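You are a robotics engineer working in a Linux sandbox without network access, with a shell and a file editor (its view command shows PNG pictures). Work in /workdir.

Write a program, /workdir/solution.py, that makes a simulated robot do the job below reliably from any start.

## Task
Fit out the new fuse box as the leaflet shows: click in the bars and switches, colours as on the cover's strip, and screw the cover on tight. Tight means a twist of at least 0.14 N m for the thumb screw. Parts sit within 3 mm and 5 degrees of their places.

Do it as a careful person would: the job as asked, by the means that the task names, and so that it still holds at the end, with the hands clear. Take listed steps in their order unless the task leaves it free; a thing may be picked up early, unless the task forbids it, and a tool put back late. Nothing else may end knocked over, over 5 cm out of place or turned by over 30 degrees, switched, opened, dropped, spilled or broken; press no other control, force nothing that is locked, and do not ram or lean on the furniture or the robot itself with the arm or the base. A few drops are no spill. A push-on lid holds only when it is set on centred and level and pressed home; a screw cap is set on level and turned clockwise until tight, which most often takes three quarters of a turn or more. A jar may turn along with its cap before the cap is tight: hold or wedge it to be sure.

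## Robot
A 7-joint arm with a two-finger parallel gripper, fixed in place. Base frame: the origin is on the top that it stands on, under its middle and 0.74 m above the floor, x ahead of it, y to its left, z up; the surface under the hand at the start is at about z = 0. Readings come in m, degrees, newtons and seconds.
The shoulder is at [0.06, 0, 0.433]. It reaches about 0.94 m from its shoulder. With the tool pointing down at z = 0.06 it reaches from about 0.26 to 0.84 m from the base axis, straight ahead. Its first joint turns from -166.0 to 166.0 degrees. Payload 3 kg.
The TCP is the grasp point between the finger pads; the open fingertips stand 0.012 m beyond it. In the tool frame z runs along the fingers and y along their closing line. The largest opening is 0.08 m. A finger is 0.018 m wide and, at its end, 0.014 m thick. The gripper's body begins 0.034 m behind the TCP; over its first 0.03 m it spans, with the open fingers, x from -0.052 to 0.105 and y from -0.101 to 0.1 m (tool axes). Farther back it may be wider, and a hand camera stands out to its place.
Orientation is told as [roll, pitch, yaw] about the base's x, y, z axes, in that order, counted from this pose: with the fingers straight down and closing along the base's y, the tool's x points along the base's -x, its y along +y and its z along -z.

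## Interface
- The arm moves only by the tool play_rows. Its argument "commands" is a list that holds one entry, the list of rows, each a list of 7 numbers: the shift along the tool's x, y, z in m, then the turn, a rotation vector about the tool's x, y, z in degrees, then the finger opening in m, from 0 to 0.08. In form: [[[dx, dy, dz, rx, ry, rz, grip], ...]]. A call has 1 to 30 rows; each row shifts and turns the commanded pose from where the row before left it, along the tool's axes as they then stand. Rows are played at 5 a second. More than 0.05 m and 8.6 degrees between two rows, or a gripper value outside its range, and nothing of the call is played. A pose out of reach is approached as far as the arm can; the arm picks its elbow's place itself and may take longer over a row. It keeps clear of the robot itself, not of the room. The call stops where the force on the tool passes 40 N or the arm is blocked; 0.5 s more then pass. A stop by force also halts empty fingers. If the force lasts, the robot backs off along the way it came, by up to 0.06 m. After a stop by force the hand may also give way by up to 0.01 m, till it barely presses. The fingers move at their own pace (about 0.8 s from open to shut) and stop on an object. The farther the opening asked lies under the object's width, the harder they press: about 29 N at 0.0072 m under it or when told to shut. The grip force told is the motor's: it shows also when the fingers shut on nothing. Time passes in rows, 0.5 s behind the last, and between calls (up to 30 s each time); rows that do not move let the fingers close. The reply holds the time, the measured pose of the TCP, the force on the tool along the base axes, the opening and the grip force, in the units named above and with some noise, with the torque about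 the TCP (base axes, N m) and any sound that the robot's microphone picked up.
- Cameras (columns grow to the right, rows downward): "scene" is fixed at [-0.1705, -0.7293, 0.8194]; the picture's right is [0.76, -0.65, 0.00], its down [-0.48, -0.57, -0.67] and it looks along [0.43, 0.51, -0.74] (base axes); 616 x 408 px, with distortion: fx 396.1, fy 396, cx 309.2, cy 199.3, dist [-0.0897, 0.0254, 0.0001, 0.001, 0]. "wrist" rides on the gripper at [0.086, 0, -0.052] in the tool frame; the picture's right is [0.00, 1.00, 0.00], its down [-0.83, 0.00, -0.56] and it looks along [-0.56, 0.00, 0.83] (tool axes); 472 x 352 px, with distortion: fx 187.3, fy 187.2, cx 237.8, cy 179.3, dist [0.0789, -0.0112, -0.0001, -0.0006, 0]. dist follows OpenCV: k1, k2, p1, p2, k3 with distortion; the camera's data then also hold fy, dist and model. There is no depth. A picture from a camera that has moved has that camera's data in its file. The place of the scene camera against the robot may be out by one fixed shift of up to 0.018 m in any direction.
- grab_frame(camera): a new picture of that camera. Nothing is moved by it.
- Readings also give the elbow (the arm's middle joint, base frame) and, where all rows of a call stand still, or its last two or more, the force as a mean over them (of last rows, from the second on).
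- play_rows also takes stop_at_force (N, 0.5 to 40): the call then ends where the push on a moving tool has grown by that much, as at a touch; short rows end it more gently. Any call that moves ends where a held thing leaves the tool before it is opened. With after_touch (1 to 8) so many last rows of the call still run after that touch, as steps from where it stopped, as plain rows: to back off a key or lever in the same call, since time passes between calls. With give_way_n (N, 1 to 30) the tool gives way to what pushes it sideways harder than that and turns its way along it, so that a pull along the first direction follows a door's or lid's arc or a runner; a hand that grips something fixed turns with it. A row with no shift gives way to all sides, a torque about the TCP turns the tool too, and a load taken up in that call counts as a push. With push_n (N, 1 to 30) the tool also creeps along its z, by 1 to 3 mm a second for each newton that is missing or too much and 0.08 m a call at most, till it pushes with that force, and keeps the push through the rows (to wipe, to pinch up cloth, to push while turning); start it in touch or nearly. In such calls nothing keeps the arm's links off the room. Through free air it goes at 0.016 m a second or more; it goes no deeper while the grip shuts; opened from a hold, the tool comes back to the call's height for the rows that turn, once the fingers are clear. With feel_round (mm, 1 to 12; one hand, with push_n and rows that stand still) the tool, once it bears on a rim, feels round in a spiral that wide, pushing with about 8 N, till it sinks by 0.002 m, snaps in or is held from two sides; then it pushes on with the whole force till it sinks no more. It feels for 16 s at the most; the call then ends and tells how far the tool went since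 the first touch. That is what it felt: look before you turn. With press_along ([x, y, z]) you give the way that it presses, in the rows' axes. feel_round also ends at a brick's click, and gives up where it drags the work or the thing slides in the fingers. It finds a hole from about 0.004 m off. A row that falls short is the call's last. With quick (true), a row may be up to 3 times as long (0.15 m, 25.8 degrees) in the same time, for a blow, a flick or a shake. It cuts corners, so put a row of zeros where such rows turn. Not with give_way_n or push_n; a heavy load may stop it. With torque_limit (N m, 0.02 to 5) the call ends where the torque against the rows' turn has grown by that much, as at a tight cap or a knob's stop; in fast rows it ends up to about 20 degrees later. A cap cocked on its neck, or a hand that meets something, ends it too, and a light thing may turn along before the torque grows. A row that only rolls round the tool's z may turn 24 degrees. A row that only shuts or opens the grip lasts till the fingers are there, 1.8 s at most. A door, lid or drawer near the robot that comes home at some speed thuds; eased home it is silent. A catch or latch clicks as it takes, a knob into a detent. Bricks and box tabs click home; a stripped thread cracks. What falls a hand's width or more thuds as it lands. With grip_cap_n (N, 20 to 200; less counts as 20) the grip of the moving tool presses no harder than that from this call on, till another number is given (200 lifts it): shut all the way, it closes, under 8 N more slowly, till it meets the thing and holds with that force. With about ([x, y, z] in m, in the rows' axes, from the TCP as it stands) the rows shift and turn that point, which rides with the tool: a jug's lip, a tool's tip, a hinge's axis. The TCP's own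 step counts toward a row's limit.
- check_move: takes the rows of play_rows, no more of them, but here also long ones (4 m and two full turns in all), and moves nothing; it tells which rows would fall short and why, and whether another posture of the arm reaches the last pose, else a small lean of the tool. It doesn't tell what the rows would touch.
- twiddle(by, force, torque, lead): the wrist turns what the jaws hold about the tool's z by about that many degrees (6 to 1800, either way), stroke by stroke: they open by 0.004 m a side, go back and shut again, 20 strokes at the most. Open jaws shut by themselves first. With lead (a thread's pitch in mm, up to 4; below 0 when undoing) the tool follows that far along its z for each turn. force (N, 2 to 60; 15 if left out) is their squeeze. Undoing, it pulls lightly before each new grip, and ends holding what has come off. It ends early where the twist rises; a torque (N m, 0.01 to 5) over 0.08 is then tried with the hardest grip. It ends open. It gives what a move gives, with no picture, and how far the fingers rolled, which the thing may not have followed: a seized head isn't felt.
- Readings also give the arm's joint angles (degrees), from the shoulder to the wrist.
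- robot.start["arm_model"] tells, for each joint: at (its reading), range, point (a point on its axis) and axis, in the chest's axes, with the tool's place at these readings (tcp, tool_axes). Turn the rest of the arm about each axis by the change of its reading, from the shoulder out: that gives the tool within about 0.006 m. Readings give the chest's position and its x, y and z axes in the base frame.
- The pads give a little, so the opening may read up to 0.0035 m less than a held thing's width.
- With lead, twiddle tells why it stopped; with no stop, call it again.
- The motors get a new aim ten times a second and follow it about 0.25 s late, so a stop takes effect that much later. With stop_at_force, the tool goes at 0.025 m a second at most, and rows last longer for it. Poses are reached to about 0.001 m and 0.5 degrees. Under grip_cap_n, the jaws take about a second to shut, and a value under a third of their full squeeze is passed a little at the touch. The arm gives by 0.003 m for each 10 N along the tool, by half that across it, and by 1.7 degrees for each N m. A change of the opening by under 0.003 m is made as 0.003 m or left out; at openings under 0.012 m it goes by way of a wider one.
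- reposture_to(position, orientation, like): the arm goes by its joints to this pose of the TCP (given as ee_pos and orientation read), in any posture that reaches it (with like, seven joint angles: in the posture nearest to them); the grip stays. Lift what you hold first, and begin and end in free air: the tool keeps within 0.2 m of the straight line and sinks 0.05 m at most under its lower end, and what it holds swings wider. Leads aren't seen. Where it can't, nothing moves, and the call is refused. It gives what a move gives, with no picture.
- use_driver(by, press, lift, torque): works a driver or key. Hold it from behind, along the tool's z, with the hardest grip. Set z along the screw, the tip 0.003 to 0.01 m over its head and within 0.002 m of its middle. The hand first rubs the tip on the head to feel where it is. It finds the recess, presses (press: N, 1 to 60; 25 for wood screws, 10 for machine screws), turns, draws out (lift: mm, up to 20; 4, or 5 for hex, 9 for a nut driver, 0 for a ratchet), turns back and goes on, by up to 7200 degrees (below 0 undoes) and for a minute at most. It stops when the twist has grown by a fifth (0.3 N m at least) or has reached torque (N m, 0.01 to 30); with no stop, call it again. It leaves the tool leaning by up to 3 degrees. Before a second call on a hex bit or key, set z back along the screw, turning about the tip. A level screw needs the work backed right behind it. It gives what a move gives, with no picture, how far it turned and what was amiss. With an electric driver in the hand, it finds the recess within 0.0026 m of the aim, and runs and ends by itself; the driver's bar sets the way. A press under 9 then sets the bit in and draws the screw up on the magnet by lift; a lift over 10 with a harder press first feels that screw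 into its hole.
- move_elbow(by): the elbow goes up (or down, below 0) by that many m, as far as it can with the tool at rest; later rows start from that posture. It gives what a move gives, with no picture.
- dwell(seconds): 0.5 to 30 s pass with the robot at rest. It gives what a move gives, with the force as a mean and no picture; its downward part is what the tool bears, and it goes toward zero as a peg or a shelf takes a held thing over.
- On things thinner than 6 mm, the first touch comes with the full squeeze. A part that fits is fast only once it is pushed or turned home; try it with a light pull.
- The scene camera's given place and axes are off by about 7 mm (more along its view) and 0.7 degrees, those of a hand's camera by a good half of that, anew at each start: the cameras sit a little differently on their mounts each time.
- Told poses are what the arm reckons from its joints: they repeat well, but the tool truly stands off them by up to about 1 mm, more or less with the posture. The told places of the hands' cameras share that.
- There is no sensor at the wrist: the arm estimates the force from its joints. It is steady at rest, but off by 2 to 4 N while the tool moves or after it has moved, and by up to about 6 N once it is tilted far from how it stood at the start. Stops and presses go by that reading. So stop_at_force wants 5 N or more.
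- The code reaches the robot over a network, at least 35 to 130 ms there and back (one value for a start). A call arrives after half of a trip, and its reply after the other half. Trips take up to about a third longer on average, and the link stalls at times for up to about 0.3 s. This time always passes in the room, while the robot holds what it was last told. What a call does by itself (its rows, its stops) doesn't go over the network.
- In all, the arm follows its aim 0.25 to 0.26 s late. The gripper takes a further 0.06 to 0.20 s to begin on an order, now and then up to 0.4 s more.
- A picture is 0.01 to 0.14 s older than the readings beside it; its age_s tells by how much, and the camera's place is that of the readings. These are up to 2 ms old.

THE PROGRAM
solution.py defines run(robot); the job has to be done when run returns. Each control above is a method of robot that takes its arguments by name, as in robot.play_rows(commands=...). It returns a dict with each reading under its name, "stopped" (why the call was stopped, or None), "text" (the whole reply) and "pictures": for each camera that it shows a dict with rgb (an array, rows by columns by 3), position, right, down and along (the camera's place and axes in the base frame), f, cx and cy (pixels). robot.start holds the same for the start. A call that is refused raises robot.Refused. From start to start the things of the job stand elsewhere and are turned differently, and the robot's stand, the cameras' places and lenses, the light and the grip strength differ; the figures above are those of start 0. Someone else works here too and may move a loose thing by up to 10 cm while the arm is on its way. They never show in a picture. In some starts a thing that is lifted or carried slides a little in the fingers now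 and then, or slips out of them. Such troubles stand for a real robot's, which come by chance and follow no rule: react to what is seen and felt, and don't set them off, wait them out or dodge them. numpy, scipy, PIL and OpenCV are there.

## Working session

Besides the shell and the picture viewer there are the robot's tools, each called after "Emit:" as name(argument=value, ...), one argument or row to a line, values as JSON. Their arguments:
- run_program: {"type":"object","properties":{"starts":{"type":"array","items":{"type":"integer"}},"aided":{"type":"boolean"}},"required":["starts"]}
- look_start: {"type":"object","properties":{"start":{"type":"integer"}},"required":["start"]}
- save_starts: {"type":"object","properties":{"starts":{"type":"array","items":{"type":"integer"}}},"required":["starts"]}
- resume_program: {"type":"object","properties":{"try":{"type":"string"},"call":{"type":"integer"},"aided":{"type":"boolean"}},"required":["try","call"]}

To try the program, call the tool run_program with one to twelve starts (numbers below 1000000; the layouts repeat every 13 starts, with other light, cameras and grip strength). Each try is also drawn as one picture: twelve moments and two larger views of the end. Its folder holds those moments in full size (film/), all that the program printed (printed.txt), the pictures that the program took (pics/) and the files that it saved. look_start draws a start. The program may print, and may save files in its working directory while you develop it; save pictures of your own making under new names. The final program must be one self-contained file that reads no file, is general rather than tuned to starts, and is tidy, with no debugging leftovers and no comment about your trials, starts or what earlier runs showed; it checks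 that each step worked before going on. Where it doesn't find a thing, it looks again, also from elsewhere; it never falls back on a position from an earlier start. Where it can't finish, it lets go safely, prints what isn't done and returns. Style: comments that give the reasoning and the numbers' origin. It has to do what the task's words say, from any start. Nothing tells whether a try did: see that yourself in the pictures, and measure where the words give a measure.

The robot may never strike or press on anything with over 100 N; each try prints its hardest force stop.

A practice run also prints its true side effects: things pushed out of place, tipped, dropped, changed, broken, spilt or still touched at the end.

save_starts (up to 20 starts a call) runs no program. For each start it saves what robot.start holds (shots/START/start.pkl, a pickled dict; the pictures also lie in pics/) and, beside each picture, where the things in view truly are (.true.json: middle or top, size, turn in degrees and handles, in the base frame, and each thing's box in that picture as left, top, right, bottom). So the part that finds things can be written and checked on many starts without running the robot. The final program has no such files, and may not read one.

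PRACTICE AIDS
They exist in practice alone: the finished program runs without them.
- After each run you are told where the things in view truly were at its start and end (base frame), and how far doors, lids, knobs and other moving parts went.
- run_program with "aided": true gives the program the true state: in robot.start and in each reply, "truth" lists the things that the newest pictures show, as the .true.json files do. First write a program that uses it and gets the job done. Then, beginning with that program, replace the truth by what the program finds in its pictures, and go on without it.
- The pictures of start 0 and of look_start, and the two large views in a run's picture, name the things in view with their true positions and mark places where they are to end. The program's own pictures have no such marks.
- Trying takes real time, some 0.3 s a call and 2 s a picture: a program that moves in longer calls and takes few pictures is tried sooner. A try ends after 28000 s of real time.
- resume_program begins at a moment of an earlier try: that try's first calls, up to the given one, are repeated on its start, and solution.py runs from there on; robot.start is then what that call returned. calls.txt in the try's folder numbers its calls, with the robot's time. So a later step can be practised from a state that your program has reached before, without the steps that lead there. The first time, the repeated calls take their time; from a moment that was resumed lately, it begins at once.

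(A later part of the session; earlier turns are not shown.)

```bash
cd /workdir; sed -n 1720,2170p solution.py
```

```text
        self.move(above(thing, tool, grip.opening))
        if not (self.feel_to(tool) and arm.open(0) and self.holds(grip)):
            arm.open(grip.opening)
            thing.snags.append(tool)
            thing.lost = True
            raise Trouble(f'the fingers do not get round the {thing.name}')
        self.held, self.grip = thing, Grip(grip.pose @ inverse(tool) @ arm.pose, grip.width, grip.opening)
        return True

    def measure_hold(self, photo):
        """See how the held thing really sits between the fingers. False if the photo doesn't tell."""
        def attempt(pose, slack, doubt=0.0):
            seen = self.held.at(photo.tool @ pose)
            (share,), _ = fit([seen], [photo], self.bench.but(self.held), slack, (8, 5, 3, 2, 2), frame=photo.tool)
            return share - doubt, inverse(photo.tool) @ seen.pose

        known = self.load.pose
        tries = [attempt(shift(z=slid) @ known, SLID, .01 * slid) for slid in (0, 4, 8)]
        tries += [attempt(turn(y=swung) @ known, SWUNG, .1) for swung in (6, -6)]
        if self.held.name in (NARROW, WIDE) and known[2, 2] < -.9:
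            tries.append(attempt(known @ turn(z=180), SLID, .15))
        if max(share for share, _ in tries) < .6:
            tries += [attempt(turn(y=swung) @ shift(z=slid) @ known, SWUNG, .15) for swung in range(-54, 55, 12) for slid in (0, 8)]
        share, pose = max(tries, key=lambda one: one[0])
        if share > .45:
            # One photo tells the range only to 1 %, which would show as a sideways error, too.
            if abs(pose[2, 3] - known[2, 3]) < 2 and apart(pose, known)[1] < 3:
                pose = attempt(known, STEADY)[1]
            self.held.pose, self.grip = photo.tool @ pose, self.grip._replace(pose=inverse(pose))
        return share > .45

    def release(self, opening):
        thing, self.held = self.held, None
        self.arm.open(opening)
        self.move(above(thing, self.arm.aim, opening), 20.0)

    def put_down(self, placed):
        """Stand the held thing on the table as placed shows it. False if that is out of reach."""
        thing, planned = self.held, placed.pose @ self.grip.pose
        if not self.travel(raised(planned, self.grip.width, self.load), then=[planned]):
            return False
        sure, tool = self.measure_hold(self.photo()), placed.pose @ self.grip.pose
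        if apart(planned, tool)[1] > 12:
            raise Trouble(f'the {thing.name} has swung in the fingers')
        self.move(raised(tool, self.grip.width, self.load))
        self.feel_to(shift(z=-1.5 if sure else -8) @ tool)
        if sure and thing.pose[2, 3] - placed.pose[2, 3] > 6:
            raise Trouble(f'something is in the way of the {thing.name}')
        thing.pose, thing.lost = placed.pose, thing.lost or not sure or thing.name == SCREW
        self.release(self.grip.opening)
        return True

    def let_go(self):
        """Lift the hand clear, and leave anything held on a free spot: at rest if possible, else as it hangs."""
        self.rise()
        if thing := self.held:
            others = self.bench.but(thing)
            for posture in settled(thing), resting(thing, thing.pose):
                spots = (placed for placed in free_spots(posture, thing.middle, (0, 45, -45, 90, -90), others, self.table)
                         if leeway(placed, self.grip, others) > 5)
                if any(map(self.put_down, itertools.islice(spots, 0, 30, 5))):
                    return
            self.feel_to(shift(z=-lowest([thing]) - 1.5) @ self.arm.aim)
            self.release(self.grip.opening)

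    def set_aside(self, thing, seat, keep_out=()):
        """Carry a part to a free spot from which it can be fitted. False if there is no way."""
        for grips, placed in carries(thing, seat, self.bench.but(thing), keep_out, self.table, self.bench.tall):
            def then(grip):
                up, over = (raised(one.pose @ grip.pose, grip.width, thing.at(inverse(grip.pose))) for one in (thing, placed))
                return [up, *arc(up, over), placed.pose @ grip.pose]

            if self.grasp(thing, grips, then):
                return self.put_down(placed)
        return False

    def nudge(self, thing):
        """Slide a part that no grip can get at. The pads have more hold on it than the table has."""
        arm, thing.lost, thing.snags = self.arm, True, []
        for tool, leg in nudges(thing, self.bench.but(thing), self.table):
            if self.travel(above(thing, tool, 0), 0, [tool, shift(*leg) @ tool]):
                self.touch(tool)
                arm.press(7)
                arm.press(7, min(30, round(np.linalg.norm(leg) / 4)), leg)
                thing.pose = shift(*leg) @ thing.pose
                return

    def drag(self, thing, leg):
        """Slide a large thing over the table and see where it ends."""
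        grips = drag_grips(thing, leg, self.bench.but(thing), self.table)
        if not self.grasp(thing, grips, lambda grip: [shift(*leg) @ thing.pose @ grip.pose]):
            raise Trouble(f'no grip on the {thing.name} is within reach')
        # The arm sags under a sideways pull and would press the heavy box on to the table, so that is eased up a little.
        # It then takes some 13 N to move; twice that means it has met something.
        lift = 4 * (thing.name == 'box')
        self.move(shift(z=lift) @ self.arm.aim)
        self.move(shift(*leg) @ self.arm.aim, 10.0, stop_at_force=30)
        self.move(shift(z=-thing.pose[2, 3].clip(0, lift)) @ self.arm.aim)
        self.release(self.grip.opening)
        self.find_again(thing)

# ------------------------------------------------------------------ the job

# Heights in the box: a screw's tip when it rests on the thread, and the TCP that holds its knob all the way down.
SCREW_REST, KNOB_Z = 68.5, 98.0
# The task asks for 0.14 N m; the rest is a margin for the arm's estimate.
TIGHT = .2, .16


class Job(Worker):
    """The leaflet's steps."""

    def __init__(self, robot):
        super().__init__(robot)
        self.slots, self.done = [], []
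        # The strokes made on each screw, and how often a switch has not clicked into a slot of some colour.
        self.strokes, self.misfits = collections.Counter(), collections.Counter()

    def persist(self, action, tries=14):
        """Repeat an action until it reports success; each trouble leaves the hand empty and clear."""
        reason = 'it did not come out right'
        for _ in range(tries):
            try:
                self.let_go()
                # The search for one thing may show that another has gone.
                for thing in self.bench.things * 2:
                    if thing.lost:
                        self.find_again(thing)
                if action():
                    return
            except (Trouble, self.arm.robot.Refused) as trouble:
                reason = str(trouble)
        raise Stuck(reason)

    def one(self, name):
        self.complete([name])
        if not self.bench.named(name):
            raise Trouble(f'the {name} is nowhere to be seen')
        return self.bench.named(name)[0]

    # ---------------------------------------------------------- getting ready

    def read_cover(self):
        cover = self.one('cover')
        # Two sides, since glare can wash the colours out.
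        photos = [photo for spin in (0, 90) if (photo := self.look_at(carry(cover.pose, (0, STRIP_Y, COVER_TOP)), spin, 220))]
        cover.lost = not (photos and self.bench.refresh(cover, photos))
        self.slots = None if cover.lost else read_strip(cover, photos, self.bench.but(cover))
        return bool(self.slots)

    def make_way(self, thing, seat, keep_out=(), insist=True):
        """Move a part out of keep_out, to where it can be picked up for its seat."""
        bench = self.bench
        loose = [other for other in bench.named(*BAR_SEATS, NARROW, WIDE) if other is not thing and not other.lost]
        fixed = bench.but(thing, *loose)
        if thing.name == 'cover':
            return self.shift_cover(thing, seat, keep_out, fixed, loose)
        if self.set_aside(thing, seat, keep_out):
            return None
        # A part that is hemmed in needs its neighbours moved first.
        for (grip, *_), _ in carries(thing, seat, fixed, keep_out, self.table, bench.tall) if insist else ():
            space = hand(thing.pose @ grip.pose @ grip.skew, grip.opening)
            for other in loose:
                if room(space, [other]) < 6:
                    self.make_way(other, bench.box.pose @ usual_seat(other), [*keep_out, *space], False)
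            return self.make_way(thing, seat, keep_out, False)
        self.nudge(thing)
        raise Trouble(f'there is no way to move the {thing.name} to a free spot')

    def shift_cover(self, cover, seat, keep_out, fixed, loose):
        """Slide the cover to where its handle is within reach, or carry it there, if need be after a short slide."""
        def merit(grips):
            def rate(pose):
                moved = cover.at(pose)
                return max(leeway(moved, grip, fixed) for grip in grips) if room([moved], keep_out, 16) > 15 else 0
            return rate

        handles = [grip for grip in fitting_grips(cover) if seat_leeway(cover, grip, seat, self.bench.tall) > 0]
        sides = [grip for grip in pinches(cover, 3) if abs(grip.pose[0, 3]) < 100]
        if not (handles and self.slide(cover, merit(handles), fixed, loose, keep_out) or self.set_aside(cover, seat, keep_out)
                or self.slide(cover, merit(sides), fixed, loose, keep_out) and self.set_aside(cover, seat, keep_out)):
            self.nudge(cover)
            raise Trouble('there is no room to move the cover')

    def slide(self, thing, merit, fixed, loose, keep_out=()):
        for legs, in_the_way in slides(thing, merit, fixed, loose, self.table):
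            path = sweep(thing, legs)
            goal = (path[-1] if thing.name == 'box' else keep_out[-1] if keep_out else self.bench.box).pose
            for other in in_the_way:
                if room([other], path, 13) < 12:
                    self.make_way(other, goal @ usual_seat(other), [*path, *keep_out])
            ends = thing.middle + np.cumsum(legs, 0)
            for end in ends:
                self.drag(thing, (end - thing.middle) * (1, 1, 0))
            return True
        return False

    def place_box(self):
        """Close to its base the arm can't hold its fingers straight down, so the box may have to be drawn out."""
        bench = self.bench
        merit, loose = box_merit(bench.box.pose, bench.tall), bench.named(*BAR_SEATS, NARROW, WIDE, 'cover')
        if merit < 7 and self.slide(bench.box, lambda pose: box_merit(pose, bench.tall) - max(merit + 4, 0),
                                    bench.but(bench.box, *loose), loose):
            return False
        if merit < 0:
            raise Trouble('there is no room to slide the box')
        return True

    # ---------------------------------------------------------- fitting

    def fetch(self, things, seat, suits=lambda thing: True):
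        """Pick up the handiest of these parts. False if one had to be moved first."""
        bench = self.bench
        place = bench.box.pose @ seat
        model = MODELS[things[0].name]
        if max(seat_leeway(model, grip, place, bench.tall) for grip in fitting_grips(model)) < 0:
            self.place_box()
            return False
        # One that has fallen into the box would be in the others' way.
        things = [thing for thing in things if gap(thing, bench.box) < 3] or things
        options = [(direct_grips(thing, place, bench.but(thing), bench.tall), thing) for thing in things]
        grips, thing = max(options, key=lambda pair: (pair[0][0][0] if pair[0] else 0) - gap(pair[1], bench.box, 900) / 100)
        if self.grasp(thing, (grip for _, grip in grips),
                      lambda grip: [raised(thing.pose @ grip.pose, grip.width, thing.at(inverse(grip.pose)))],
                      lambda: suits(thing)):
            return True
        self.make_way(thing, place)
        return False

    def tool_for(self, seat, x=0.0, y=0.0, z=0.0):
        """The tool's pose that has the held part this far from its seat."""
        return self.bench.box.pose @ shift(x, y, z) @ seat @ self.grip.pose

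    def measure(self):
        """Measure the held part and the box in one photo, so that the camera's own errors cancel."""
        photo, box = self.photo(), self.bench.box
        self.measure_hold(photo)
        if not self.bench.refresh(box, [photo]):
            box.lost = True
            self.rise()
            self.find_again(box)
            return False
        return True

    def bring(self, seat, x, z):
        """Carry the held part over the box and lower it to x and z from its seat."""
        def as_planned():
            return (self.measure() and apart(near, self.tool_for(seat, x, z=z))[1] < 12
                    and room(hand(self.tool_for(seat), self.grip.width), [self.bench.box], 1) > .3)

        for _ in range(4):
            near = self.tool_for(seat, x, z=z)
            if not self.travel(raised(near, self.grip.width, self.load), then=[self.tool_for(seat)]):
                break
            if as_planned():
                near = self.tool_for(seat, x, z=z)
                self.move(raised(near, self.grip.width, self.load))
                if self.feel_to(near) and as_planned():
                    return
        raise Trouble(f'the {self.held.name} does not get to its place')

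    def push_home(self, forces, **options):
        """Press with growing force until the part clicks."""
        heard = ''
        for force in forces:
            self.arm.press(force, **options)
            options, heard = {}, heard + self.arm.heard
            # A click can jolt the arm into a stop by force, after which it backs off; then it presses once more.
            if 'snap' in heard and 'limit' not in str(self.arm.reply['stopped']):
                break
        # The arm bends a little under the load, so a part may slip home only as that ends.
        self.arm.press(2, 3)
        self.check_hold()
        return 'snap' in heard + self.arm.heard

    def sits(self, switch, seat):
        """Whether a photo shows the top of a switch that has been let go within 3 mm of where it belongs."""
        photo, box, top = self.photo(), self.bench.box, (0, 0, switch.shape.high[2])
        self.bench.refresh(box, [photo])
        switch.pose = home = box.pose @ seat
        fit([switch], [photo], self.bench.but(switch), (.5, 2, 2, 4, .5, .5), (12, 8, 5, 3, 2, 2), frame=home)
        return np.linalg.norm(carry(switch.pose, top) - carry(home, top)) < 3

    def leave(self, seat):
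        """Let go of a fitted part. If a switch then stands askew, the open fingers press on its two shoulders."""
        thing, tool = self.held, self.arm.aim
        self.release(FITTING[thing.name][2])
        if thing.name in (NARROW, WIDE) and not self.sits(thing, seat):
            self.touch(tool)
            self.push_home((10, 20, 28))
            self.rise(CLEAR_Z + 15)
            if not self.sits(thing, seat):
                raise Trouble(f'the {thing.name} does not stay on the rail')
        self.bench.join(thing, seat)

    def fit_bar(self, name):
        seat = bar_seat(name)
        if not self.fetch([self.one(name)], seat):
            return False
        # The clips stand 6 mm over the floor and leave 0.6 mm all round.
        for _ in range(3):
            self.bring(seat, 0, 8)
            self.move(self.tool_for(seat, z=7))
            self.arm.settle(self.tool_for(seat, z=7))
            if self.push_home((8, 18, 26, 30), feel_round=2):
                self.leave(seat)
                return True
        raise Trouble(f'the {name} does not click in')

    def switches_for(self, slot):
        """The loose switches of a slot's colour; all are matched to all open slots at once."""
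        loose, slots = self.bench.named(NARROW, WIDE), [other for other in self.slots if other not in self.done]
        costs = [[hue_cost(thing.colours, colour) + .3 * self.misfits[thing, colour] + 9 * ((thing.name == WIDE) != (modules == 2))
                  for colour, modules, _ in slots] for thing in loose]
        return [loose[a] for a, b in zip(*linear_sum_assignment(np.reshape(costs, (-1, len(slots)))))
                if slots[b][0] == slot[0] and costs[a][b] < 9]

    def fit_switch(self, slot):
        colour, _, x = slot
        if not self.switches_for(slot):
            self.complete([NARROW, WIDE])
        if not self.switches_for(slot):
            raise Trouble(f'no {colour} switch is to be seen')
        seat = shift(x, 0, ON_RAIL)
        if not self.fetch(self.switches_for(slot), seat, lambda thing: thing in self.switches_for(slot)):
            return False
        # Each switch comes down 2 mm clear of the last and moves up to it just over the rail; the last one does so
        # over the rail's end stop, which stands 18 mm above the seat. The row has 0.3 mm of play per switch.
        height = 22 if x < -90 else 9
        for extra in (.2, -.7, 1):
            self.bring(seat, -2, 23)
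            self.feel_to(self.tool_for(seat, -2, z=height))
            self.move(self.tool_for(seat, extra, z=height), 1.0)
            self.feel_to(self.tool_for(seat, extra, z=7))
            if self.push_home((10, 18, 26, 30, 30)):
                self.leave(seat)
                self.done.append(slot)
                return True
        self.misfits[self.held, colour] += 1
        raise Trouble(f'the {colour} switch does not click in')

    def fit_cover(self):
        seat = shift(z=RIM)
        if not self.fetch([self.one('cover')], seat):
            return False
        # The window meets the switches' noses 16 mm over the seat, with 1 mm of play all round.
        self.bring(seat, 0, 21)
        for x, y in ((0, 0), (0, 1), (0, -1), (1, 0), (-1, 0)):
            self.move(self.tool_for(seat, x, y, 19))
            self.arm.settle(self.tool_for(seat, x, y, 19))
            self.feel_to(self.tool_for(seat, x, y, -1))
            if self.held.pose[2, 3] < RIM + 3:
                self.leave(seat)
                return True
        raise Trouble('the cover does not go down')

    def screw_tool(self, x):
        """Where each stroke on a screw begins. The fingers clear the switches only within 30 degrees of the box's y axis."""
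        box = self.bench.box.pose
        yaw = max((0, 180), key=lambda yaw: min(ease(box @ tool_pose(x, 0, z, yaw + end)) for end in (-30, 30) for z in (KNOB_Z, 150)))
        return box @ tool_pose(x, 0, KNOB_Z, yaw + 30)

    def fit_screw(self, x):
        bench, seat = self.bench, shift(x, 0, SCREW_REST)
        if not self.fetch(bench.named(SCREW), seat):
            return False

        def merit(seat):
            placed = self.held.at(bench.box.pose @ seat)
            return (min(leeway(placed, self.grip._replace(opening=FITTING[SCREW][2]), [bench.box, *bench.tall]), 10)
                    - abs(to_polar(self.tool_for(seat))[5] - to_polar(self.screw_tool(x))[5]) / 100)

        seat = max((seat @ turn(z=yaw) for yaw in range(0, 360, 15)), key=merit)
        for _ in range(3):
            self.bring(seat, 0, 15)
            self.move(self.tool_for(seat, z=13))
            self.arm.settle(self.tool_for(seat, z=13))
            self.arm.press(5, feel_round=3)
            self.check_hold()
            # The tip goes 10 mm down through the cover before it meets the thread.
            if self.held.pose[2, 3] < SCREW_REST + 4:
                self.leave(seat)
                return True
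        raise Trouble('the screw does not go into its hole')

    def tighten(self, x):
        arm, box = self.arm, self.bench.box
        if not self.travel(raised(self.screw_tool(x), 32), 32):
            raise Trouble('the screw is out of reach')
        box.lost = not self.bench.refresh(box, [self.photo()])
        if box.lost or not (self.move(raised(self.screw_tool(x), 32)) and self.feel_to(self.screw_tool(x))):
            return False
        # Six turns of 0.8 mm bring a screw home. Most of that needs no feel, and plain rows are quicker.
        while self.strokes[x] < 27:
            self.strokes[x] += 3
            arm.spin(60, 3)
            arm.go(self.screw_tool(x))
        tight = slipped = 0
        for _ in range(40):
            # The fingers slip at about 0.22 N m, weak ones sooner; then less is asked.
            arm.twiddle(by=60, force=40, torque=TIGHT[slipped > 1], lead=.8)
            if arm.width < 27:
                raise Trouble('the screw is not between the fingers')
            reached = 'torque asked' in str(arm.reply['stopped'])
            tight, slipped = tight + reached, slipped + (not reached and arm.reply.get('strokes', 1) > 1)
            # The arm's estimate of the twist is rough, so it has to show twice.
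            if tight > 1:
                return True
            arm.go(self.screw_tool(x))
        raise Trouble('the screw does not get tight')

    def steps(self):
        yield 'finding the kit', self.survey
        yield 'reading the cover', self.read_cover
        yield 'bringing the box within reach', self.place_box
        for name in BAR_SEATS:
            yield f'the {name}', functools.partial(self.fit_bar, name)
        # The leaflet has the wide switches first, then the row from their end on.
        for slot in sorted(self.slots, key=lambda slot: (-slot[1], -slot[2])):
            yield f'the {slot[0]} switch', functools.partial(self.fit_switch, slot)
        yield 'the cover', self.fit_cover
        for x in (-POST_X, POST_X):
            yield 'a thumb screw', functools.partial(self.fit_screw, x)
            yield 'tightening a thumb screw', functools.partial(self.tighten, x)


def run(robot):
    job = Job(robot)
    try:
        for step, action in job.steps():
            job.persist(action)
    except Stuck as trouble:
        print(f'Not done: {step} and all after it, because {trouble}.')
    finally:
        # However it has gone, the hand ends empty and well clear of the work.
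        with contextlib.suppress(Trouble, robot.Refused):
            job.let_go()
            job.rise(2 * CLEAR_Z)
```

```bash
cd /workdir; rm -rf src_039; cp -r src src_039; cp solution.py src_039/final_solution.txt; python -m pyflakes solution.py 2>&1 | head; python -c "
import time;t=time.time()
import solution;print(time.time()-t)"; grep -n "print(" solution.py; grep -n "open(" solution.py | head
```

```text
python3.13: No module named pyflakes
1.627633810043335
2152:        print(f'Not done: {step} and all after it, because {trouble}.')
857:    def open(self, opening):
1721:        if not (self.feel_to(tool) and arm.open(0) and self.holds(grip)):
1722:            arm.open(grip.opening)
1753:        self.arm.open(opening)
```

Emit:
run_program(
  starts=[74,75,76,77,78,79,80,81,82,83,84,85],
)

```text
start 74: the program ran to its end; ended at 1504 s after 728 calls; force stops 2, the hardest at 40 N; side effects: none; picture: runs/039_start74/film.png
truly, at the start (base frame, m): back box middle [0.26, -0.056, 0.038], turned -85.0 degrees; front cover middle [0.183, 0.343, 0.025], turned -100.0 degrees; busbar middle [0.426, -0.038, 0.012], turned -89.0 degrees; earth bar middle [0.44, 0.101, 0.015], turned -81.0 degrees; neutral bar middle [0.446, 0.262, 0.015], turned -67.0 degrees; mains isolator middle [0.156, -0.284, 0.035], turned -115.0 degrees; trip unit middle [0.35, -0.281, 0.035], turned -104.0 degrees; black circuit breaker middle [0.387, -0.398, 0.035], turned -108.0 degrees; blue circuit breaker middle [0.179, -0.359, 0.035], turned -96.0 degrees; blue circuit breaker middle [0.321, -0.516, 0.035], turned -77.0 degrees; black circuit breaker middle [0.127, -0.432, 0.035], turned -89.0 degrees; yellow circuit breaker middle [0.297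, -0.346, 0.035], turned -90.0 degrees; blue circuit breaker middle [0.194, -0.534, 0.035], turned -128.0 degrees; orange circuit breaker middle [0.29, -0.45, 0.035], turned -92.0 degrees; green circuit breaker middle [0.21, -0.397, 0.035], turned -90.0 degrees; thumb screw middle [0.44, -0.183, 0.023], turned -95.0 degrees
truly, at the end (base frame, m): back box middle [0.338, 0.164, 0.038], turned -85.0 degrees; front cover middle [0.339, 0.165, 0.071], turned -85.0 degrees; mains isolator middle [0.346, 0.074, 0.066], turned -85.0 degrees; trip unit middle [0.343, 0.11, 0.066], turned -85.0 degrees; black circuit breaker middle [0.341, 0.137, 0.066], turned -85.0 degrees; blue circuit breaker middle [0.339, 0.155, 0.066], turned -85.0 degrees; blue circuit breaker middle [0.332, 0.227, 0.066], turned -85.0 degrees; black circuit breaker middle [0.336, 0.191, 0.066], turned -85.0 degrees; yellow circuit breaker middle [0.334, 0.209, 0.066], turned -85.0 degrees; blue circuit breaker middle [0.337, 0.173, 0.066], turned -85.0 degrees; orange circuit breaker middle [0.331, 0.245, 0.066], turned -85.0 degrees; green circuit breaker middle [0.329, 0.263, 0.066], turned -85.0 degrees; thumb screw middle [0.326, 0.296, 0.08], turned 64.0 degrees; thumb screw middle [0.35, 0.031, 0.08], turned -58.0 degrees; leaflet middle [0.6, -0.077, 0.133], turned -85.0 degrees; screw rack middle [0.438, -0.208, 0.011], turned -95.0 degrees

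start 75: the program ran to its end; ended at 2354 s after 1109 calls; force stops 3, the hardest at 42 N; side effects: none; picture: runs/039_start75/film.png
truly, at the start (base frame, m): back box middle [0.271, -0.038, 0.038], turned -95.0 degrees; front cover middle [0.181, 0.336, 0.025], turned -66.0 degrees; busbar middle [0.437, -0.069, 0.012], turned -74.0 degrees; earth bar middle [0.449, 0.126, 0.015], turned -68.0 degrees; neutral bar middle [0.421, 0.277, 0.015], turned -91.0 degrees; mains isolator middle [0.198, -0.266, 0.035], turned -98.0 degrees; trip unit middle [0.347, -0.292, 0.035], turned -100.0 degrees; black circuit breaker middle [0.438, -0.393, 0.035], turned -85.0 degrees; blue circuit breaker middle [0.205, -0.341, 0.035], turned -79.0 degrees; blue circuit breaker middle [0.303, -0.538, 0.035], turned -99.0 degrees; black circuit breaker middle [0.095, -0.401, 0.035], turned -55.0 degrees; yellow circuit breaker middle [0.318, -0.378, 0.035], turned -65.0 degrees; blue circuit breaker middle [0.321, -0.481, 0.035], turned -91.0 degrees; orange circuit breaker middle [0.196, -0.473, 0.035], turned -51.0 degrees; green circuit breaker middle [0.195, -0.405, 0.035], turned -92.0 degrees; thumb screw middle [0.437, -0.192, 0.023], turned -91.0 degrees
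truly, at the end (base frame, m): back box middle [0.357, 0.165, 0.038], turned -95.0 degrees; front cover middle [0.357, 0.166, 0.071], turned -95.0 degrees; mains isolator middle [0.348, 0.076, 0.066], turned -95.0 degrees; trip unit middle [0.352, 0.112, 0.066], turned -96.0 degrees; black circuit breaker middle [0.354, 0.138, 0.066], turned -95.0 degrees; blue circuit breaker middle [0.356, 0.156, 0.066], turned -95.0 degrees; blue circuit breaker middle [0.362, 0.228, 0.066], turned -95.0 degrees; black circuit breaker middle [0.359, 0.192, 0.066], turned -95.0 degrees; yellow circuit breaker middle [0.361, 0.21, 0.066], turned -95.0 degrees; blue circuit breaker middle [0.357, 0.174, 0.066], turned -96.0 degrees; orange circuit breaker middle [0.364, 0.246, 0.066], turned -95.0 degrees; green circuit breaker middle [0.366, 0.264, 0.066], turned -96.0 degrees; thumb screw middle [0.369, 0.298, 0.08], turned -121.0 degrees; thumb screw middle [0.344, 0.033, 0.08], turned -87.0 degrees; leaflet middle [0.599, -0.104, 0.133], turned -86.0 degrees; screw rack middle [0.436, -0.217, 0.011], turned -91.0 degrees

start 76: the program ran to its end; ended at 1610 s after 780 calls; force stops 4, the hardest at 42 N; side effects: none; picture: runs/039_start76/film.png
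truly, at the start (base frame, m): back box middle [0.338, 0.251, 0.038], turned 5.0 degrees; front cover middle [-0.02, 0.281, 0.025], turned -8.0 degrees; busbar middle [0.356, 0.42, 0.012], turned -7.0 degrees; earth bar middle [0.151, 0.447, 0.015], turned -17.0 degrees; neutral bar middle [0.053, 0.475, 0.015], turned -1.0 degrees; mains isolator middle [0.589, 0.138, 0.035], turned -16.0 degrees; trip unit middle [0.597, 0.274, 0.035], turned 12.0 degrees; black circuit breaker middle [0.648, 0.443, 0.035], turned 18.0 degrees; blue circuit breaker middle [0.66, 0.151, 0.035], turned -3.0 degrees; blue circuit breaker middle [0.838, 0.336, 0.035], turned 14.0 degrees; black circuit breaker middle [0.745, 0.183, 0.035], turned -15.0 degrees; yellow circuit breaker middle [0.668, 0.316, 0.035], turned -7.0 degrees; blue circuit breaker middle [0.793, 0.33, 0.035], turned 0.0 degrees; orange circuit breaker middle [0.723, 0.444, 0.035], turned -25.0 degrees; green circuit breaker middle [0.699, 0.209, 0.035], turned 0.0 degrees; thumb screw middle [0.535, 0.451, 0.023], turned 1.0 degrees
truly, at the end (base frame, m): back box middle [0.337, 0.252, 0.038], turned 5.0 degrees; front cover middle [0.336, 0.252, 0.071], turned 5.0 degrees; mains isolator middle [0.427, 0.26, 0.066], turned 5.0 degrees; trip unit middle [0.392, 0.257, 0.066], turned 5.0 degrees; black circuit breaker middle [0.364, 0.254, 0.066], turned 6.0 degrees; blue circuit breaker middle [0.347, 0.253, 0.066], turned 6.0 degrees; blue circuit breaker middle [0.275, 0.246, 0.066], turned 6.0 degrees; black circuit breaker middle [0.311, 0.25, 0.066], turned 6.0 degrees; yellow circuit breaker middle [0.293, 0.248, 0.066], turned 6.0 degrees; blue circuit breaker middle [0.329, 0.251, 0.066], turned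 6.0 degrees; orange circuit breaker middle [0.257, 0.245, 0.066], turned 6.0 degrees; green circuit breaker middle [0.239, 0.243, 0.066], turned 5.0 degrees; thumb screw middle [0.205, 0.24, 0.08], turned 109.0 degrees; thumb screw middle [0.47, 0.264, 0.08], turned -46.0 degrees; screw rack middle [0.56, 0.451, 0.011], turned 1.0 degrees; leaflet middle [0.352, 0.624, 0.133], turned -5.0 degrees

start 77: the program ran to its end; ended at 1445 s after 689 calls; force stops 0; side effects: none; picture: runs/039_start77/film.png
truly, at the start (base frame, m): back box middle [0.345, 0.247, 0.038], turned 4.0 degrees; front cover middle [-0.03, 0.273, 0.025], turned -6.0 degrees; busbar middle [0.336, 0.425, 0.012], turned -15.0 degrees; earth bar middle [0.199, 0.415, 0.015], turned 19.0 degrees; neutral bar middle [0.033, 0.426, 0.015], turned 10.0 degrees; mains isolator middle [0.589, 0.214, 0.035], turned -16.0 degrees; trip unit middle [0.587, 0.318, 0.035], turned -10.0 degrees; black circuit breaker middle [0.684, 0.34, 0.035], turned 1.0 degrees; blue circuit breaker middle [0.59, 0.086, 0.035], turned -18.0 degrees; blue circuit breaker middle [0.819, 0.39, 0.035], turned -19.0 degrees; black circuit breaker middle [0.69, 0.109, 0.035], turned 7.0 degrees; yellow circuit breaker middle [0.645, 0.34, 0.035], turned -3.0 degrees; blue circuit breaker middle [0.797, 0.196, 0.035], turned 31.0 degrees; orange circuit breaker middle [0.724, 0.318, 0.035], turned -8.0 degrees; green circuit breaker middle [0.704, 0.219, 0.035], turned -13.0 degrees; thumb screw middle [0.481, 0.437, 0.023], turned -23.0 degrees
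truly, at the end (base frame, m): back box middle [0.344, 0.247, 0.038], turned 4.0 degrees; front cover middle [0.344, 0.247, 0.071], turned 4.0 degrees; mains isolator middle [0.434, 0.253, 0.066], turned 4.0 degrees; trip unit middle [0.399, 0.25, 0.066], turned 4.0 degrees; black circuit breaker middle [0.317, 0.245, 0.066], turned 4.0 degrees; blue circuit breaker middle [0.353, 0.247, 0.066], turned 4.0 degrees; blue circuit breaker middle [0.281, 0.242, 0.066], turned 4.0 degrees; black circuit breaker middle [0.371, 0.248, 0.066], turned 4.0 degrees; yellow circuit breaker middle [0.299, 0.244, 0.066], turned 4.0 degrees; blue circuit breaker middle [0.335, 0.246, 0.066], turned 4.0 degrees; orange circuit breaker middle [0.263, 0.241, 0.066], turned 4.0 degrees; green circuit breaker middle [0.245, 0.24, 0.066], turned 4.0 degrees; thumb screw middle [0.477, 0.255, 0.08], turned -70.0 degrees; thumb screw middle [0.211, 0.238, 0.08], turned 122.0 degrees; screw rack middle [0.503, 0.427, 0.011], turned -23.0 degrees; leaflet middle [0.224, 0.595, 0.133], turned -2.0 degrees

start 78: the program ran to its end; ended at 1557 s after 745 calls; force stops 0; side effects: none; picture: runs/039_start78/film.png
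truly, at the start (base frame, m): back box middle [0.283, -0.075, 0.038], turned -92.0 degrees; front cover middle [0.204, 0.331, 0.025], turned -80.0 degrees; busbar middle [0.417, -0.097, 0.012], turned -86.0 degrees; earth bar middle [0.465, 0.087, 0.015], turned -67.0 degrees; neutral bar middle [0.354, 0.273, 0.015], turned -72.0 degrees; mains isolator middle [0.219, -0.296, 0.035], turned -86.0 degrees; trip unit middle [0.358, -0.303, 0.035], turned -90.0 degrees; black circuit breaker middle [0.359, -0.4, 0.035], turned -85.0 degrees; blue circuit breaker middle [0.103, -0.344, 0.035], turned -75.0 degrees; blue circuit breaker middle [0.289, -0.533, 0.035], turned -78.0 degrees; black circuit breaker middle [0.193, -0.444, 0.035], turned -85.0 degrees; yellow circuit breaker middle [0.355, -0.353, 0.035], turned -79.0 degrees; blue circuit breaker middle [0.168, -0.534, 0.035], turned -107.0 degrees; orange circuit breaker middle [0.438, -0.461, 0.035], turned -108.0 degrees; green circuit breaker middle [0.148, -0.394, 0.035], turned -93.0 degrees; thumb screw middle [0.442, -0.237, 0.023], turned -85.0 degrees
truly, at the end (base frame, m): back box middle [0.367, 0.121, 0.038], turned -92.0 degrees; front cover middle [0.368, 0.122, 0.071], turned -92.0 degrees; mains isolator middle [0.364, 0.032, 0.066], turned -92.0 degrees; trip unit middle [0.365, 0.068, 0.066], turned -92.0 degrees; black circuit breaker middle [0.366, 0.094, 0.066], turned -92.0 degrees; blue circuit breaker middle [0.367, 0.113, 0.066], turned -92.0 degrees; blue circuit breaker middle [0.368, 0.131, 0.066], turned -93.0 degrees; black circuit breaker middle [0.368, 0.149, 0.066], turned -92.0 degrees; yellow circuit breaker middle [0.369, 0.166, 0.066], turned -92.0 degrees;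 blue circuit breaker middle [0.369, 0.185, 0.066], turned -92.0 degrees; orange circuit breaker middle [0.37, 0.202, 0.066], turned -92.0 degrees; green circuit breaker middle [0.371, 0.22, 0.066], turned -92.0 degrees; thumb screw middle [0.372, 0.254, 0.08], turned 65.0 degrees; thumb screw middle [0.363, -0.011, 0.08], turned 69.0 degrees; leaflet middle [0.608, -0.103, 0.133], turned -89.0 degrees; screw rack middle [0.444, -0.262, 0.011], turned -85.0 degrees

start 79: the program ran to its end; ended at 2166 s after 1057 calls; force stops 2, the hardest at 40 N; side effects: none; picture: runs/039_start79/film.png
truly, at the start (base frame, m): back box middle [0.232, -0.077, 0.038], turned -91.0 degrees; front cover middle [0.18, 0.33, 0.025], turned -69.0 degrees; busbar middle [0.404, -0.108, 0.012], turned -86.0 degrees; earth bar middle [0.369, 0.19, 0.015], turned -126.0 degrees; neutral bar middle [0.375, 0.279, 0.015], turned -116.0 degrees; mains isolator middle [0.157, -0.307, 0.035], turned -89.0 degrees; trip unit middle [0.309, -0.297, 0.035], turned -102.0 degrees; black circuit breaker middle [0.441, -0.38, 0.035], turned -83.0 degrees; blue circuit breaker middle [0.207, -0.362, 0.035], turned -91.0 degrees; blue circuit breaker middle [0.388, -0.507, 0.035], turned -69.0 degrees; black circuit breaker middle [0.172, -0.446, 0.035], turned -82.0 degrees; yellow circuit breaker middle [0.331, -0.375, 0.035], turned -91.0 degrees; blue circuit breaker middle [0.222, -0.53, 0.035], turned -66.0 degrees; orange circuit breaker middle [0.293, -0.447, 0.035], turned -98.0 degrees; green circuit breaker middle [0.168, -0.4, 0.035], turned -85.0 degrees; thumb screw middle [0.457, -0.184, 0.023], turned -75.0 degrees
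truly, at the end (base frame, m): back box middle [0.352, 0.154, 0.038], turned -91.0 degrees; front cover middle [0.352, 0.155, 0.071], turned -91.0 degrees; mains isolator middle [0.351, 0.064, 0.066], turned -91.0 degrees; trip unit middle [0.351, 0.1, 0.066], turned -91.0 degrees; black circuit breaker middle [0.352, 0.127, 0.066], turned -91.0 degrees; blue circuit breaker middle [0.352, 0.145, 0.066], turned -91.0 degrees; blue circuit breaker middle [0.352, 0.163, 0.066], turned -91.0 degrees; black circuit breaker middle [0.352, 0.181, 0.066], turned -91.0 degrees; yellow circuit breaker middle [0.353, 0.199, 0.066], turned -91.0 degrees; blue circuit breaker middle [0.353, 0.217, 0.066], turned -91.0 degrees; orange circuit breaker middle [0.353, 0.235, 0.066], turned -91.0 degrees; green circuit breaker middle [0.354, 0.253, 0.066], turned -91.0 degrees; thumb screw middle [0.354, 0.287, 0.08], turned -52.0 degrees; thumb screw middle [0.35, 0.021, 0.08], turned 90.0 degrees; leaflet middle [0.627, -0.053, 0.133], turned -87.0 degrees; screw rack middle [0.464, -0.208, 0.011], turned -75.0 degrees

start 80: the program ran to its end; ended at 1698 s after 699 calls; force stops 2, the hardest at 55 N; side effects: none; picture: runs/039_start80/film.png
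truly, at the start (base frame, m): back box middle [0.536, 0.214, 0.038], turned -140.0 degrees; front cover middle [0.738, 0.525, 0.025], turned -114.0 degrees; busbar middle [0.663, 0.105, 0.012], turned -111.0 degrees; earth bar middle [0.776, 0.225, 0.015], turned -130.0 degrees; neutral bar middle [0.868, 0.227, 0.015], turned -134.0 degrees; mains isolator middle [0.362, 0.077, 0.035], turned -137.0 degrees; trip unit middle [0.435, -0.002, 0.035], turned -123.0 degrees; black circuit breaker middle [0.537, -0.122, 0.035], turned -162.0 degrees; blue circuit breaker middle [0.238, 0.093, 0.035], turned -118.0 degrees; blue circuit breaker middle [0.374, -0.249, 0.035], turned -110.0 degrees; black circuit breaker middle [0.277, -0.049, 0.035], turned -132.0 degrees; yellow circuit breaker middle [0.39, -0.099, 0.035], turned -144.0 degrees; blue circuit breaker middle [0.222, -0.124, 0.035], turned -105.0 degrees; orange circuit breaker middle [0.335, -0.135, 0.035], turned -139.0 degrees; green circuit breaker middle [0.323, -0.007, 0.035], turned -122.0 degrees; thumb screw middle [0.625, -0.032, 0.023], turned -140.0 degrees
truly, at the end (base frame, m): back box middle [0.536, 0.213, 0.038], turned -140.0 degrees; front cover middle [0.738, 0.525, 0.025], turned -114.0 degrees; busbar middle [0.528, 0.251, 0.03], turned -139.0 degrees; earth bar middle [0.621, 0.206, 0.033], turned -140.0 degrees; mains isolator middle [0.468, 0.155, 0.066], turned -140.0 degrees; trip unit middle [0.496, 0.179, 0.066], turned -140.0 degrees; black circuit breaker middle [0.516, 0.196, 0.067], turned -140.0 degrees; black circuit breaker middle [0.277, -0.051, 0.035], turned -132.0 degrees; yellow circuit breaker middle [0.39, -0.099, 0.035], turned -144.0 degrees; blue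 circuit breaker middle [0.222, -0.124, 0.035], turned -105.0 degrees; green circuit breaker middle [0.323, -0.007, 0.035], turned -122.0 degrees
Not done: the black switch and all after it, because the fingers do not get round the breaker.

start 81: the program ran to its end; ended at 991 s after 445 calls; force stops 3, the hardest at 68 N; side effects: none; picture: runs/039_start81/film.png
truly, at the start (base frame, m): back box middle [0.253, -0.144, 0.038], turned -86.0 degrees; front cover middle [0.236, 0.234, 0.025], turned -75.0 degrees; busbar middle [0.427, -0.162, 0.012], turned -106.0 degrees; earth bar middle [0.421, -0.012, 0.015], turned -118.0 degrees; neutral bar middle [0.499, 0.062, 0.015], turned -108.0 degrees; mains isolator middle [0.172, -0.387, 0.035], turned -96.0 degrees; trip unit middle [0.284, -0.395, 0.035], turned -110.0 degrees; black circuit breaker middle [0.373, -0.502, 0.035], turned -83.0 degrees; blue circuit breaker middle [0.16, -0.452, 0.035], turned -72.0 degrees; blue circuit breaker middle [0.443, -0.604, 0.035], turned -51.0 degrees; black circuit breaker middle [0.179, -0.536, 0.035], turned -96.0 degrees; yellow circuit breaker middle [0.387, -0.445, 0.035], turned -107.0 degrees; blue circuit breaker middle [0.079, -0.578, 0.035], turned -96.0 degrees; orange circuit breaker middle [0.291, -0.594, 0.035], turned -102.0 degrees; green circuit breaker middle [0.21, -0.497, 0.035], turned -90.0 degrees; thumb screw middle [0.45, -0.295, 0.023], turned -57.0 degrees
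truly, at the end (base frame, m): back box middle [0.389, -0.041, 0.038], turned -86.0 degrees; front cover middle [0.237, 0.355, 0.025], turned 5.0 degrees; earth bar middle [0.571, 0.137, 0.015], turned -85.0 degrees; mains isolator middle [0.172, -0.387, 0.035], turned -96.0 degrees; trip unit middle [0.284, -0.395, 0.035], turned -110.0 degrees; black circuit breaker middle [0.373, -0.502, 0.035], turned -83.0 degrees; blue circuit breaker middle [0.16, -0.452, 0.035], turned -72.0 degrees; blue circuit breaker middle [0.443, -0.604, 0.035], turned -51.0 degrees; black circuit breaker middle [0.179, -0.536, 0.035], turned -96.0 degrees; yellow circuit breaker middle [0.387, -0.445, 0.035], turned -107.0 degrees; blue circuit breaker middle [0.079, -0.578, 0.035], turned -96.0 degrees; orange circuit breaker middle [0.291, -0.594, 0.035], turned -102.0 degrees; green circuit breaker middle [0.21, -0.497, 0.035], turned -90.0 degrees; thumb screw middle [0.45, -0.295, 0.023], turned -57.0 degrees; thumb screw middle [0.477, -0.337, 0.023], turned -57.0 degrees
Not done: the neutral bar and all after it, because the neutral bar is nowhere to be seen.

start 82: the program ran to its end; ended at 1479 s after 729 calls; force stops 2, the hardest at 43 N; side effects: none; picture: runs/039_start82/film.png
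truly, at the start (base frame, m): back box middle [0.267, -0.059, 0.038], turned -99.0 degrees; front cover middle [0.198, 0.318, 0.025], turned -72.0 degrees; busbar middle [0.438, 0.006, 0.012], turned -90.0 degrees; earth bar middle [0.487, 0.1, 0.015], turned -93.0 degrees; neutral bar middle [0.403, 0.257, 0.015], turned -105.0 degrees; mains isolator middle [0.211, -0.293, 0.035], turned -93.0 degrees; trip unit middle [0.34, -0.296, 0.035], turned -93.0 degrees; black circuit breaker middle [0.312, -0.403, 0.035], turned -85.0 degrees; blue circuit breaker middle [0.128, -0.351, 0.035], turned -85.0 degrees; blue circuit breaker middle [0.451, -0.485, 0.035], turned -111.0 degrees; black circuit breaker middle [0.316, -0.489, 0.035], turned -78.0 degrees; yellow circuit breaker middle [0.359, -0.353, 0.035], turned -80.0 degrees; blue circuit breaker middle [0.122, -0.503, 0.035], turned -73.0 degrees; orange circuit breaker middle [0.416, -0.431, 0.035], turned -90.0 degrees; green circuit breaker middle [0.137, -0.41, 0.035], turned -119.0 degrees; thumb screw middle [0.477, -0.153, 0.023], turned -96.0 degrees
truly, at the end (base frame, m): back box middle [0.379, 0.102, 0.038], turned -99.0 degrees; front cover middle [0.38, 0.102, 0.071], turned -99.0 degrees; mains isolator middle [0.366, 0.013, 0.066], turned -99.0 degrees; trip unit middle [0.371, 0.048, 0.066], turned -99.0 degrees; black circuit breaker middle [0.375, 0.075, 0.066], turned -98.0 degrees; blue circuit breaker middle [0.378, 0.093, 0.066], turned -99.0 degrees; blue circuit breaker middle [0.381, 0.111, 0.066], turned -99.0 degrees; black circuit breaker middle [0.383, 0.129, 0.066], turned -99.0 degrees; yellow circuit breaker middle [0.386, 0.146, 0.066], turned -99.0 degrees; blue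 circuit breaker middle [0.389, 0.164, 0.066], turned -99.0 degrees; orange circuit breaker middle [0.391, 0.182, 0.066], turned -99.0 degrees; green circuit breaker middle [0.394, 0.2, 0.066], turned -99.0 degrees; thumb screw middle [0.399, 0.233, 0.08], turned 35.0 degrees; thumb screw middle [0.359, -0.03, 0.08], turned 27.0 degrees; screw rack middle [0.474, -0.177, 0.011], turned -95.0 degrees; leaflet middle [0.63, -0.061, 0.133], turned -89.0 degrees

start 83: the program ran to its end; ended at 493 s after 250 calls; force stops 0; side effects: fb utility is still touched; picture: runs/039_start83/film.png
truly, at the start (base frame, m): back box middle [0.258, -0.158, 0.038], turned -103.0 degrees; front cover middle [0.242, 0.252, 0.025], turned -108.0 degrees; busbar middle [0.431, -0.155, 0.012], turned -84.0 degrees; earth bar middle [0.433, 0.02, 0.015], turned -59.0 degrees; neutral bar middle [0.479, 0.135, 0.015], turned -119.0 degrees; mains isolator middle [0.149, -0.389, 0.035], turned -108.0 degrees; trip unit middle [0.253, -0.392, 0.035], turned -90.0 degrees; black circuit breaker middle [0.399, -0.491, 0.035], turned -87.0 degrees; blue circuit breaker middle [0.222, -0.455, 0.035], turned -93.0 degrees; blue circuit breaker middle [0.422, -0.602, 0.035], turned -120.0 degrees; black circuit breaker middle [0.112, -0.501, 0.035], turned -122.0 degrees; yellow circuit breaker middle [0.408, -0.445, 0.035], turned -101.0 degrees; blue circuit breaker middle [0.236, -0.622, 0.035], turned -105.0 degrees; orange circuit breaker middle [0.31, -0.532, 0.035], turned -86.0 degrees; green circuit breaker middle [0.21, -0.508, 0.035], turned -91.0 degrees; thumb screw middle [0.433, -0.275, 0.023], turned -90.0 degrees
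truly, at the end (base frame, m): back box middle [0.251, -0.3, 0.038], turned -97.0 degrees; front cover middle [0.242, 0.252, 0.025], turned -108.0 degrees; busbar middle [0.431, -0.155, 0.012], turned -84.0 degrees; earth bar middle [0.433, 0.02, 0.015], turned -59.0 degrees; neutral bar middle [0.479, 0.135, 0.015], turned -119.0 degrees; mains isolator middle [0.089, -0.39, 0.035], turned -12.0 degrees; trip unit middle [0.432, -0.392, 0.035], turned -103.0 degrees; black circuit breaker middle [0.409, -0.477, 0.035], turned -97.0 degrees; blue circuit breaker middle [0.223, -0.575, 0.035], turned -103.0 degrees; blue circuit breaker middle [0.422, -0.602, 0.035], turned -120.0 degrees; black circuit breaker middle [0.112, -0.501, 0.035], turned -122.0 degrees; yellow circuit breaker middle [0.406, -0.476, 0.1], turned -98.0 degrees; blue circuit breaker middle [0.236, -0.622, 0.035], turned -105.0 degrees; orange circuit breaker middle [0.31, -0.532, 0.035], turned -86.0 degrees; green circuit breaker middle [0.21, -0.508, 0.035], turned -91.0 degrees; thumb screw middle [0.433, -0.275, 0.023], turned -90.0 degrees
Not done: bringing the box within reach and all after it, because something is in the way of the breaker.

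start 84: the program ran to its end; ended at 1489 s after 722 calls; force stops 1, the hardest at 40 N; side effects: none; picture: runs/039_start84/film.png
truly, at the start (base frame, m): back box middle [0.288, -0.173, 0.038], turned -92.0 degrees; front cover middle [0.22, 0.187, 0.025], turned -83.0 degrees; busbar middle [0.425, -0.134, 0.012], turned -84.0 degrees; earth bar middle [0.378, 0.095, 0.015], turned -90.0 degrees; neutral bar middle [0.426, 0.094, 0.015], turned -98.0 degrees; mains isolator middle [0.084, -0.285, 0.035], turned -57.0 degrees; trip unit middle [0.346, -0.393, 0.035], turned -91.0 degrees; black circuit breaker middle [0.343, -0.492, 0.035], turned -80.0 degrees; blue circuit breaker middle [0.09, -0.38, 0.035], turned -84.0 degrees; blue circuit breaker middle [0.416, -0.588, 0.035], turned -105.0 degrees; black circuit breaker middle [0.103, -0.445, 0.035], turned -113.0 degrees; yellow circuit breaker middle [0.243, -0.419, 0.035], turned -81.0 degrees; blue circuit breaker middle [0.266, -0.642, 0.035], turned -114.0 degrees; orange circuit breaker middle [0.461, -0.435, 0.035], turned -73.0 degrees; green circuit breaker middle [0.121, -0.521, 0.035], turned -122.0 degrees; thumb screw middle [0.45, -0.287, 0.023], turned -97.0 degrees
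truly, at the end (base frame, m): back box middle [0.285, -0.312, 0.038], turned -92.0 degrees; front cover middle [0.286, -0.312, 0.071], turned -92.0 degrees; mains isolator middle [0.282, -0.402, 0.066], turned -92.0 degrees; trip unit middle [0.283, -0.365, 0.066], turned -92.0 degrees; black circuit breaker middle [0.286, -0.285, 0.066], turned -92.0 degrees; blue circuit breaker middle [0.285, -0.321, 0.066], turned -92.0 degrees; blue circuit breaker middle [0.285, -0.302, 0.066], turned -92.0 degrees; black circuit breaker middle [0.284, -0.339, 0.066], turned -92.0 degrees; orange circuit breaker middle [0.288, -0.231, 0.066], turned -92.0 degrees; green circuit breaker middle [0.288, -0.213, 0.066], turned -92.0 degrees; thumb screw middle [0.281, -0.444, 0.08], turned 178.0 degrees; thumb screw middle [0.289, -0.179, 0.08], turned 13.0 degrees; screw rack middle [0.447, -0.312, 0.011], turned -96.0 degrees

start 85: the program ran to its end; ended at 2127 s after 981 calls; force stops 1, the hardest at 40 N; side effects: none; picture: runs/039_start85/film.png
truly, at the start (base frame, m): back box middle [0.248, -0.047, 0.038], turned -80.0 degrees; front cover middle [0.188, 0.345, 0.025], turned -76.0 degrees; busbar middle [0.456, -0.023, 0.012], turned -90.0 degrees; earth bar middle [0.352, 0.208, 0.015], turned -56.0 degrees; neutral bar middle [0.452, 0.174, 0.015], turned -95.0 degrees; mains isolator middle [0.23, -0.301, 0.035], turned -93.0 degrees; trip unit middle [0.342, -0.277, 0.035], turned -77.0 degrees; black circuit breaker middle [0.316, -0.392, 0.035], turned -83.0 degrees; blue circuit breaker middle [0.128, -0.258, 0.035], turned -91.0 degrees; blue circuit breaker middle [0.368, -0.528, 0.035], turned -111.0 degrees; black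 circuit breaker middle [0.187, -0.445, 0.035], turned -76.0 degrees; yellow circuit breaker middle [0.429, -0.366, 0.035], turned -76.0 degrees; blue circuit breaker middle [0.159, -0.52, 0.035], turned -115.0 degrees; orange circuit breaker middle [0.307, -0.45, 0.035], turned -100.0 degrees; green circuit breaker middle [0.103, -0.324, 0.035], turned -114.0 degrees; thumb screw middle [0.439, -0.228, 0.023], turned -97.0 degrees
truly, at the end (base frame, m): back box middle [0.343, 0.165, 0.038], turned -81.0 degrees; front cover middle [0.343, 0.166, 0.071], turned -81.0 degrees; mains isolator middle [0.357, 0.076, 0.066], turned -81.0 degrees; trip unit middle [0.352, 0.112, 0.066], turned -81.0 degrees; black circuit breaker middle [0.347, 0.138, 0.066], turned -81.0 degrees; blue circuit breaker middle [0.344, 0.156, 0.066], turned -81.0 degrees; blue circuit breaker middle [0.342, 0.174, 0.066], turned -81.0 degrees; black circuit breaker middle [0.339, 0.191, 0.066], turned -81.0 degrees; yellow circuit breaker middle [0.336, 0.209, 0.066], turned -81.0 degrees; blue circuit breaker middle [0.333, 0.227, 0.066], turned -80.0 degrees; orange circuit breaker middle [0.33, 0.245, 0.066], turned -81.0 degrees; green circuit breaker middle [0.327, 0.262, 0.066], turned -81.0 degrees; thumb screw middle [0.322, 0.296, 0.08], turned -49.0 degrees; thumb screw middle [0.364, 0.034, 0.08], turned -77.0 degrees; leaflet middle [0.613, -0.016, 0.133], turned -80.0 degrees; screw rack middle [0.435, -0.253, 0.011], turned -97.0 degrees
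```

```bash
cd /workdir; ls runs/039_start80 runs/039_start80/film; cat runs/039_start80/printed.txt; tail -60 runs/039_start80/calls.txt | cut -c1-220
```

```text
runs/039_start80:
calls.txt
film
film.png
pics
printed.txt
solution.py

runs/039_start80/film:
00_0s.png
01_67s.png
02_134s.png
03_173s.png
04_245s.png
05_346s.png
06_479s.png
07_683s.png
08_979s.png
09_1199s.png
10_1464s.png
11_1698s.png
Not done: the black switch and all after it, because the fingers do not get round the breaker.
640 1512.5 s play_rows
641 1513.6 s play_rows
642 1515.0 s play_rows
643 1517.0 s play_rows
644 1517.9 s reposture_to
645 1519.7 s play_rows
646 1519.7 s check_move
647 1520.9 s play_rows
648 1521.0 s grab_frame
649 1551.0 s play_rows
650 1553.0 s play_rows
651 1553.1 s check_move
652 1554.3 s play_rows
653 1554.4 s grab_frame
654 1555.6 s play_rows
655 1558.6 s play_rows
656 1559.8 s reposture_to
657 1559.8 s check_move
658 1561.0 s play_rows
659 1561.1 s grab_frame
660 1589.2 s play_rows
661 1595.0 s play_rows
662 1596.5 s reposture_to
663 1596.5 s check_move
664 1597.9 s play_rows
665 1598.0 s grab_frame
666 1599.1 s play_rows
667 1604.1 s play_rows
668 1605.3 s play_rows
669 1606.5 s play_rows
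670 1608.1 s play_rows
671 1609.9 s play_rows
672 1611.0 s reposture_to
673 1613.4 s play_rows
674 1613.4 s check_move
675 1614.6 s play_rows
676 1614.7 s grab_frame
677 1644.1 s play_rows
678 1646.3 s play_rows
679 1646.3 s check_move
680 1647.5 s play_rows
681 1647.6 s grab_frame
682 1649.0 s play_rows
683 1651.8 s play_rows
684 1653.2 s reposture_to
685 1653.3 s check_move
686 1654.7 s play_rows
687 1654.8 s grab_frame
688 1681.0 s play_rows
689 1684.6 s play_rows
690 1685.8 s reposture_to
691 1685.9 s check_move
692 1687.5 s play_rows
693 1687.6 s grab_frame
694 1688.6 s play_rows
695 1692.8 s play_rows
696 1694.0 s play_rows
697 1695.2 s play_rows
698 1696.5 s play_rows
699 1698.3 s play_rows
```

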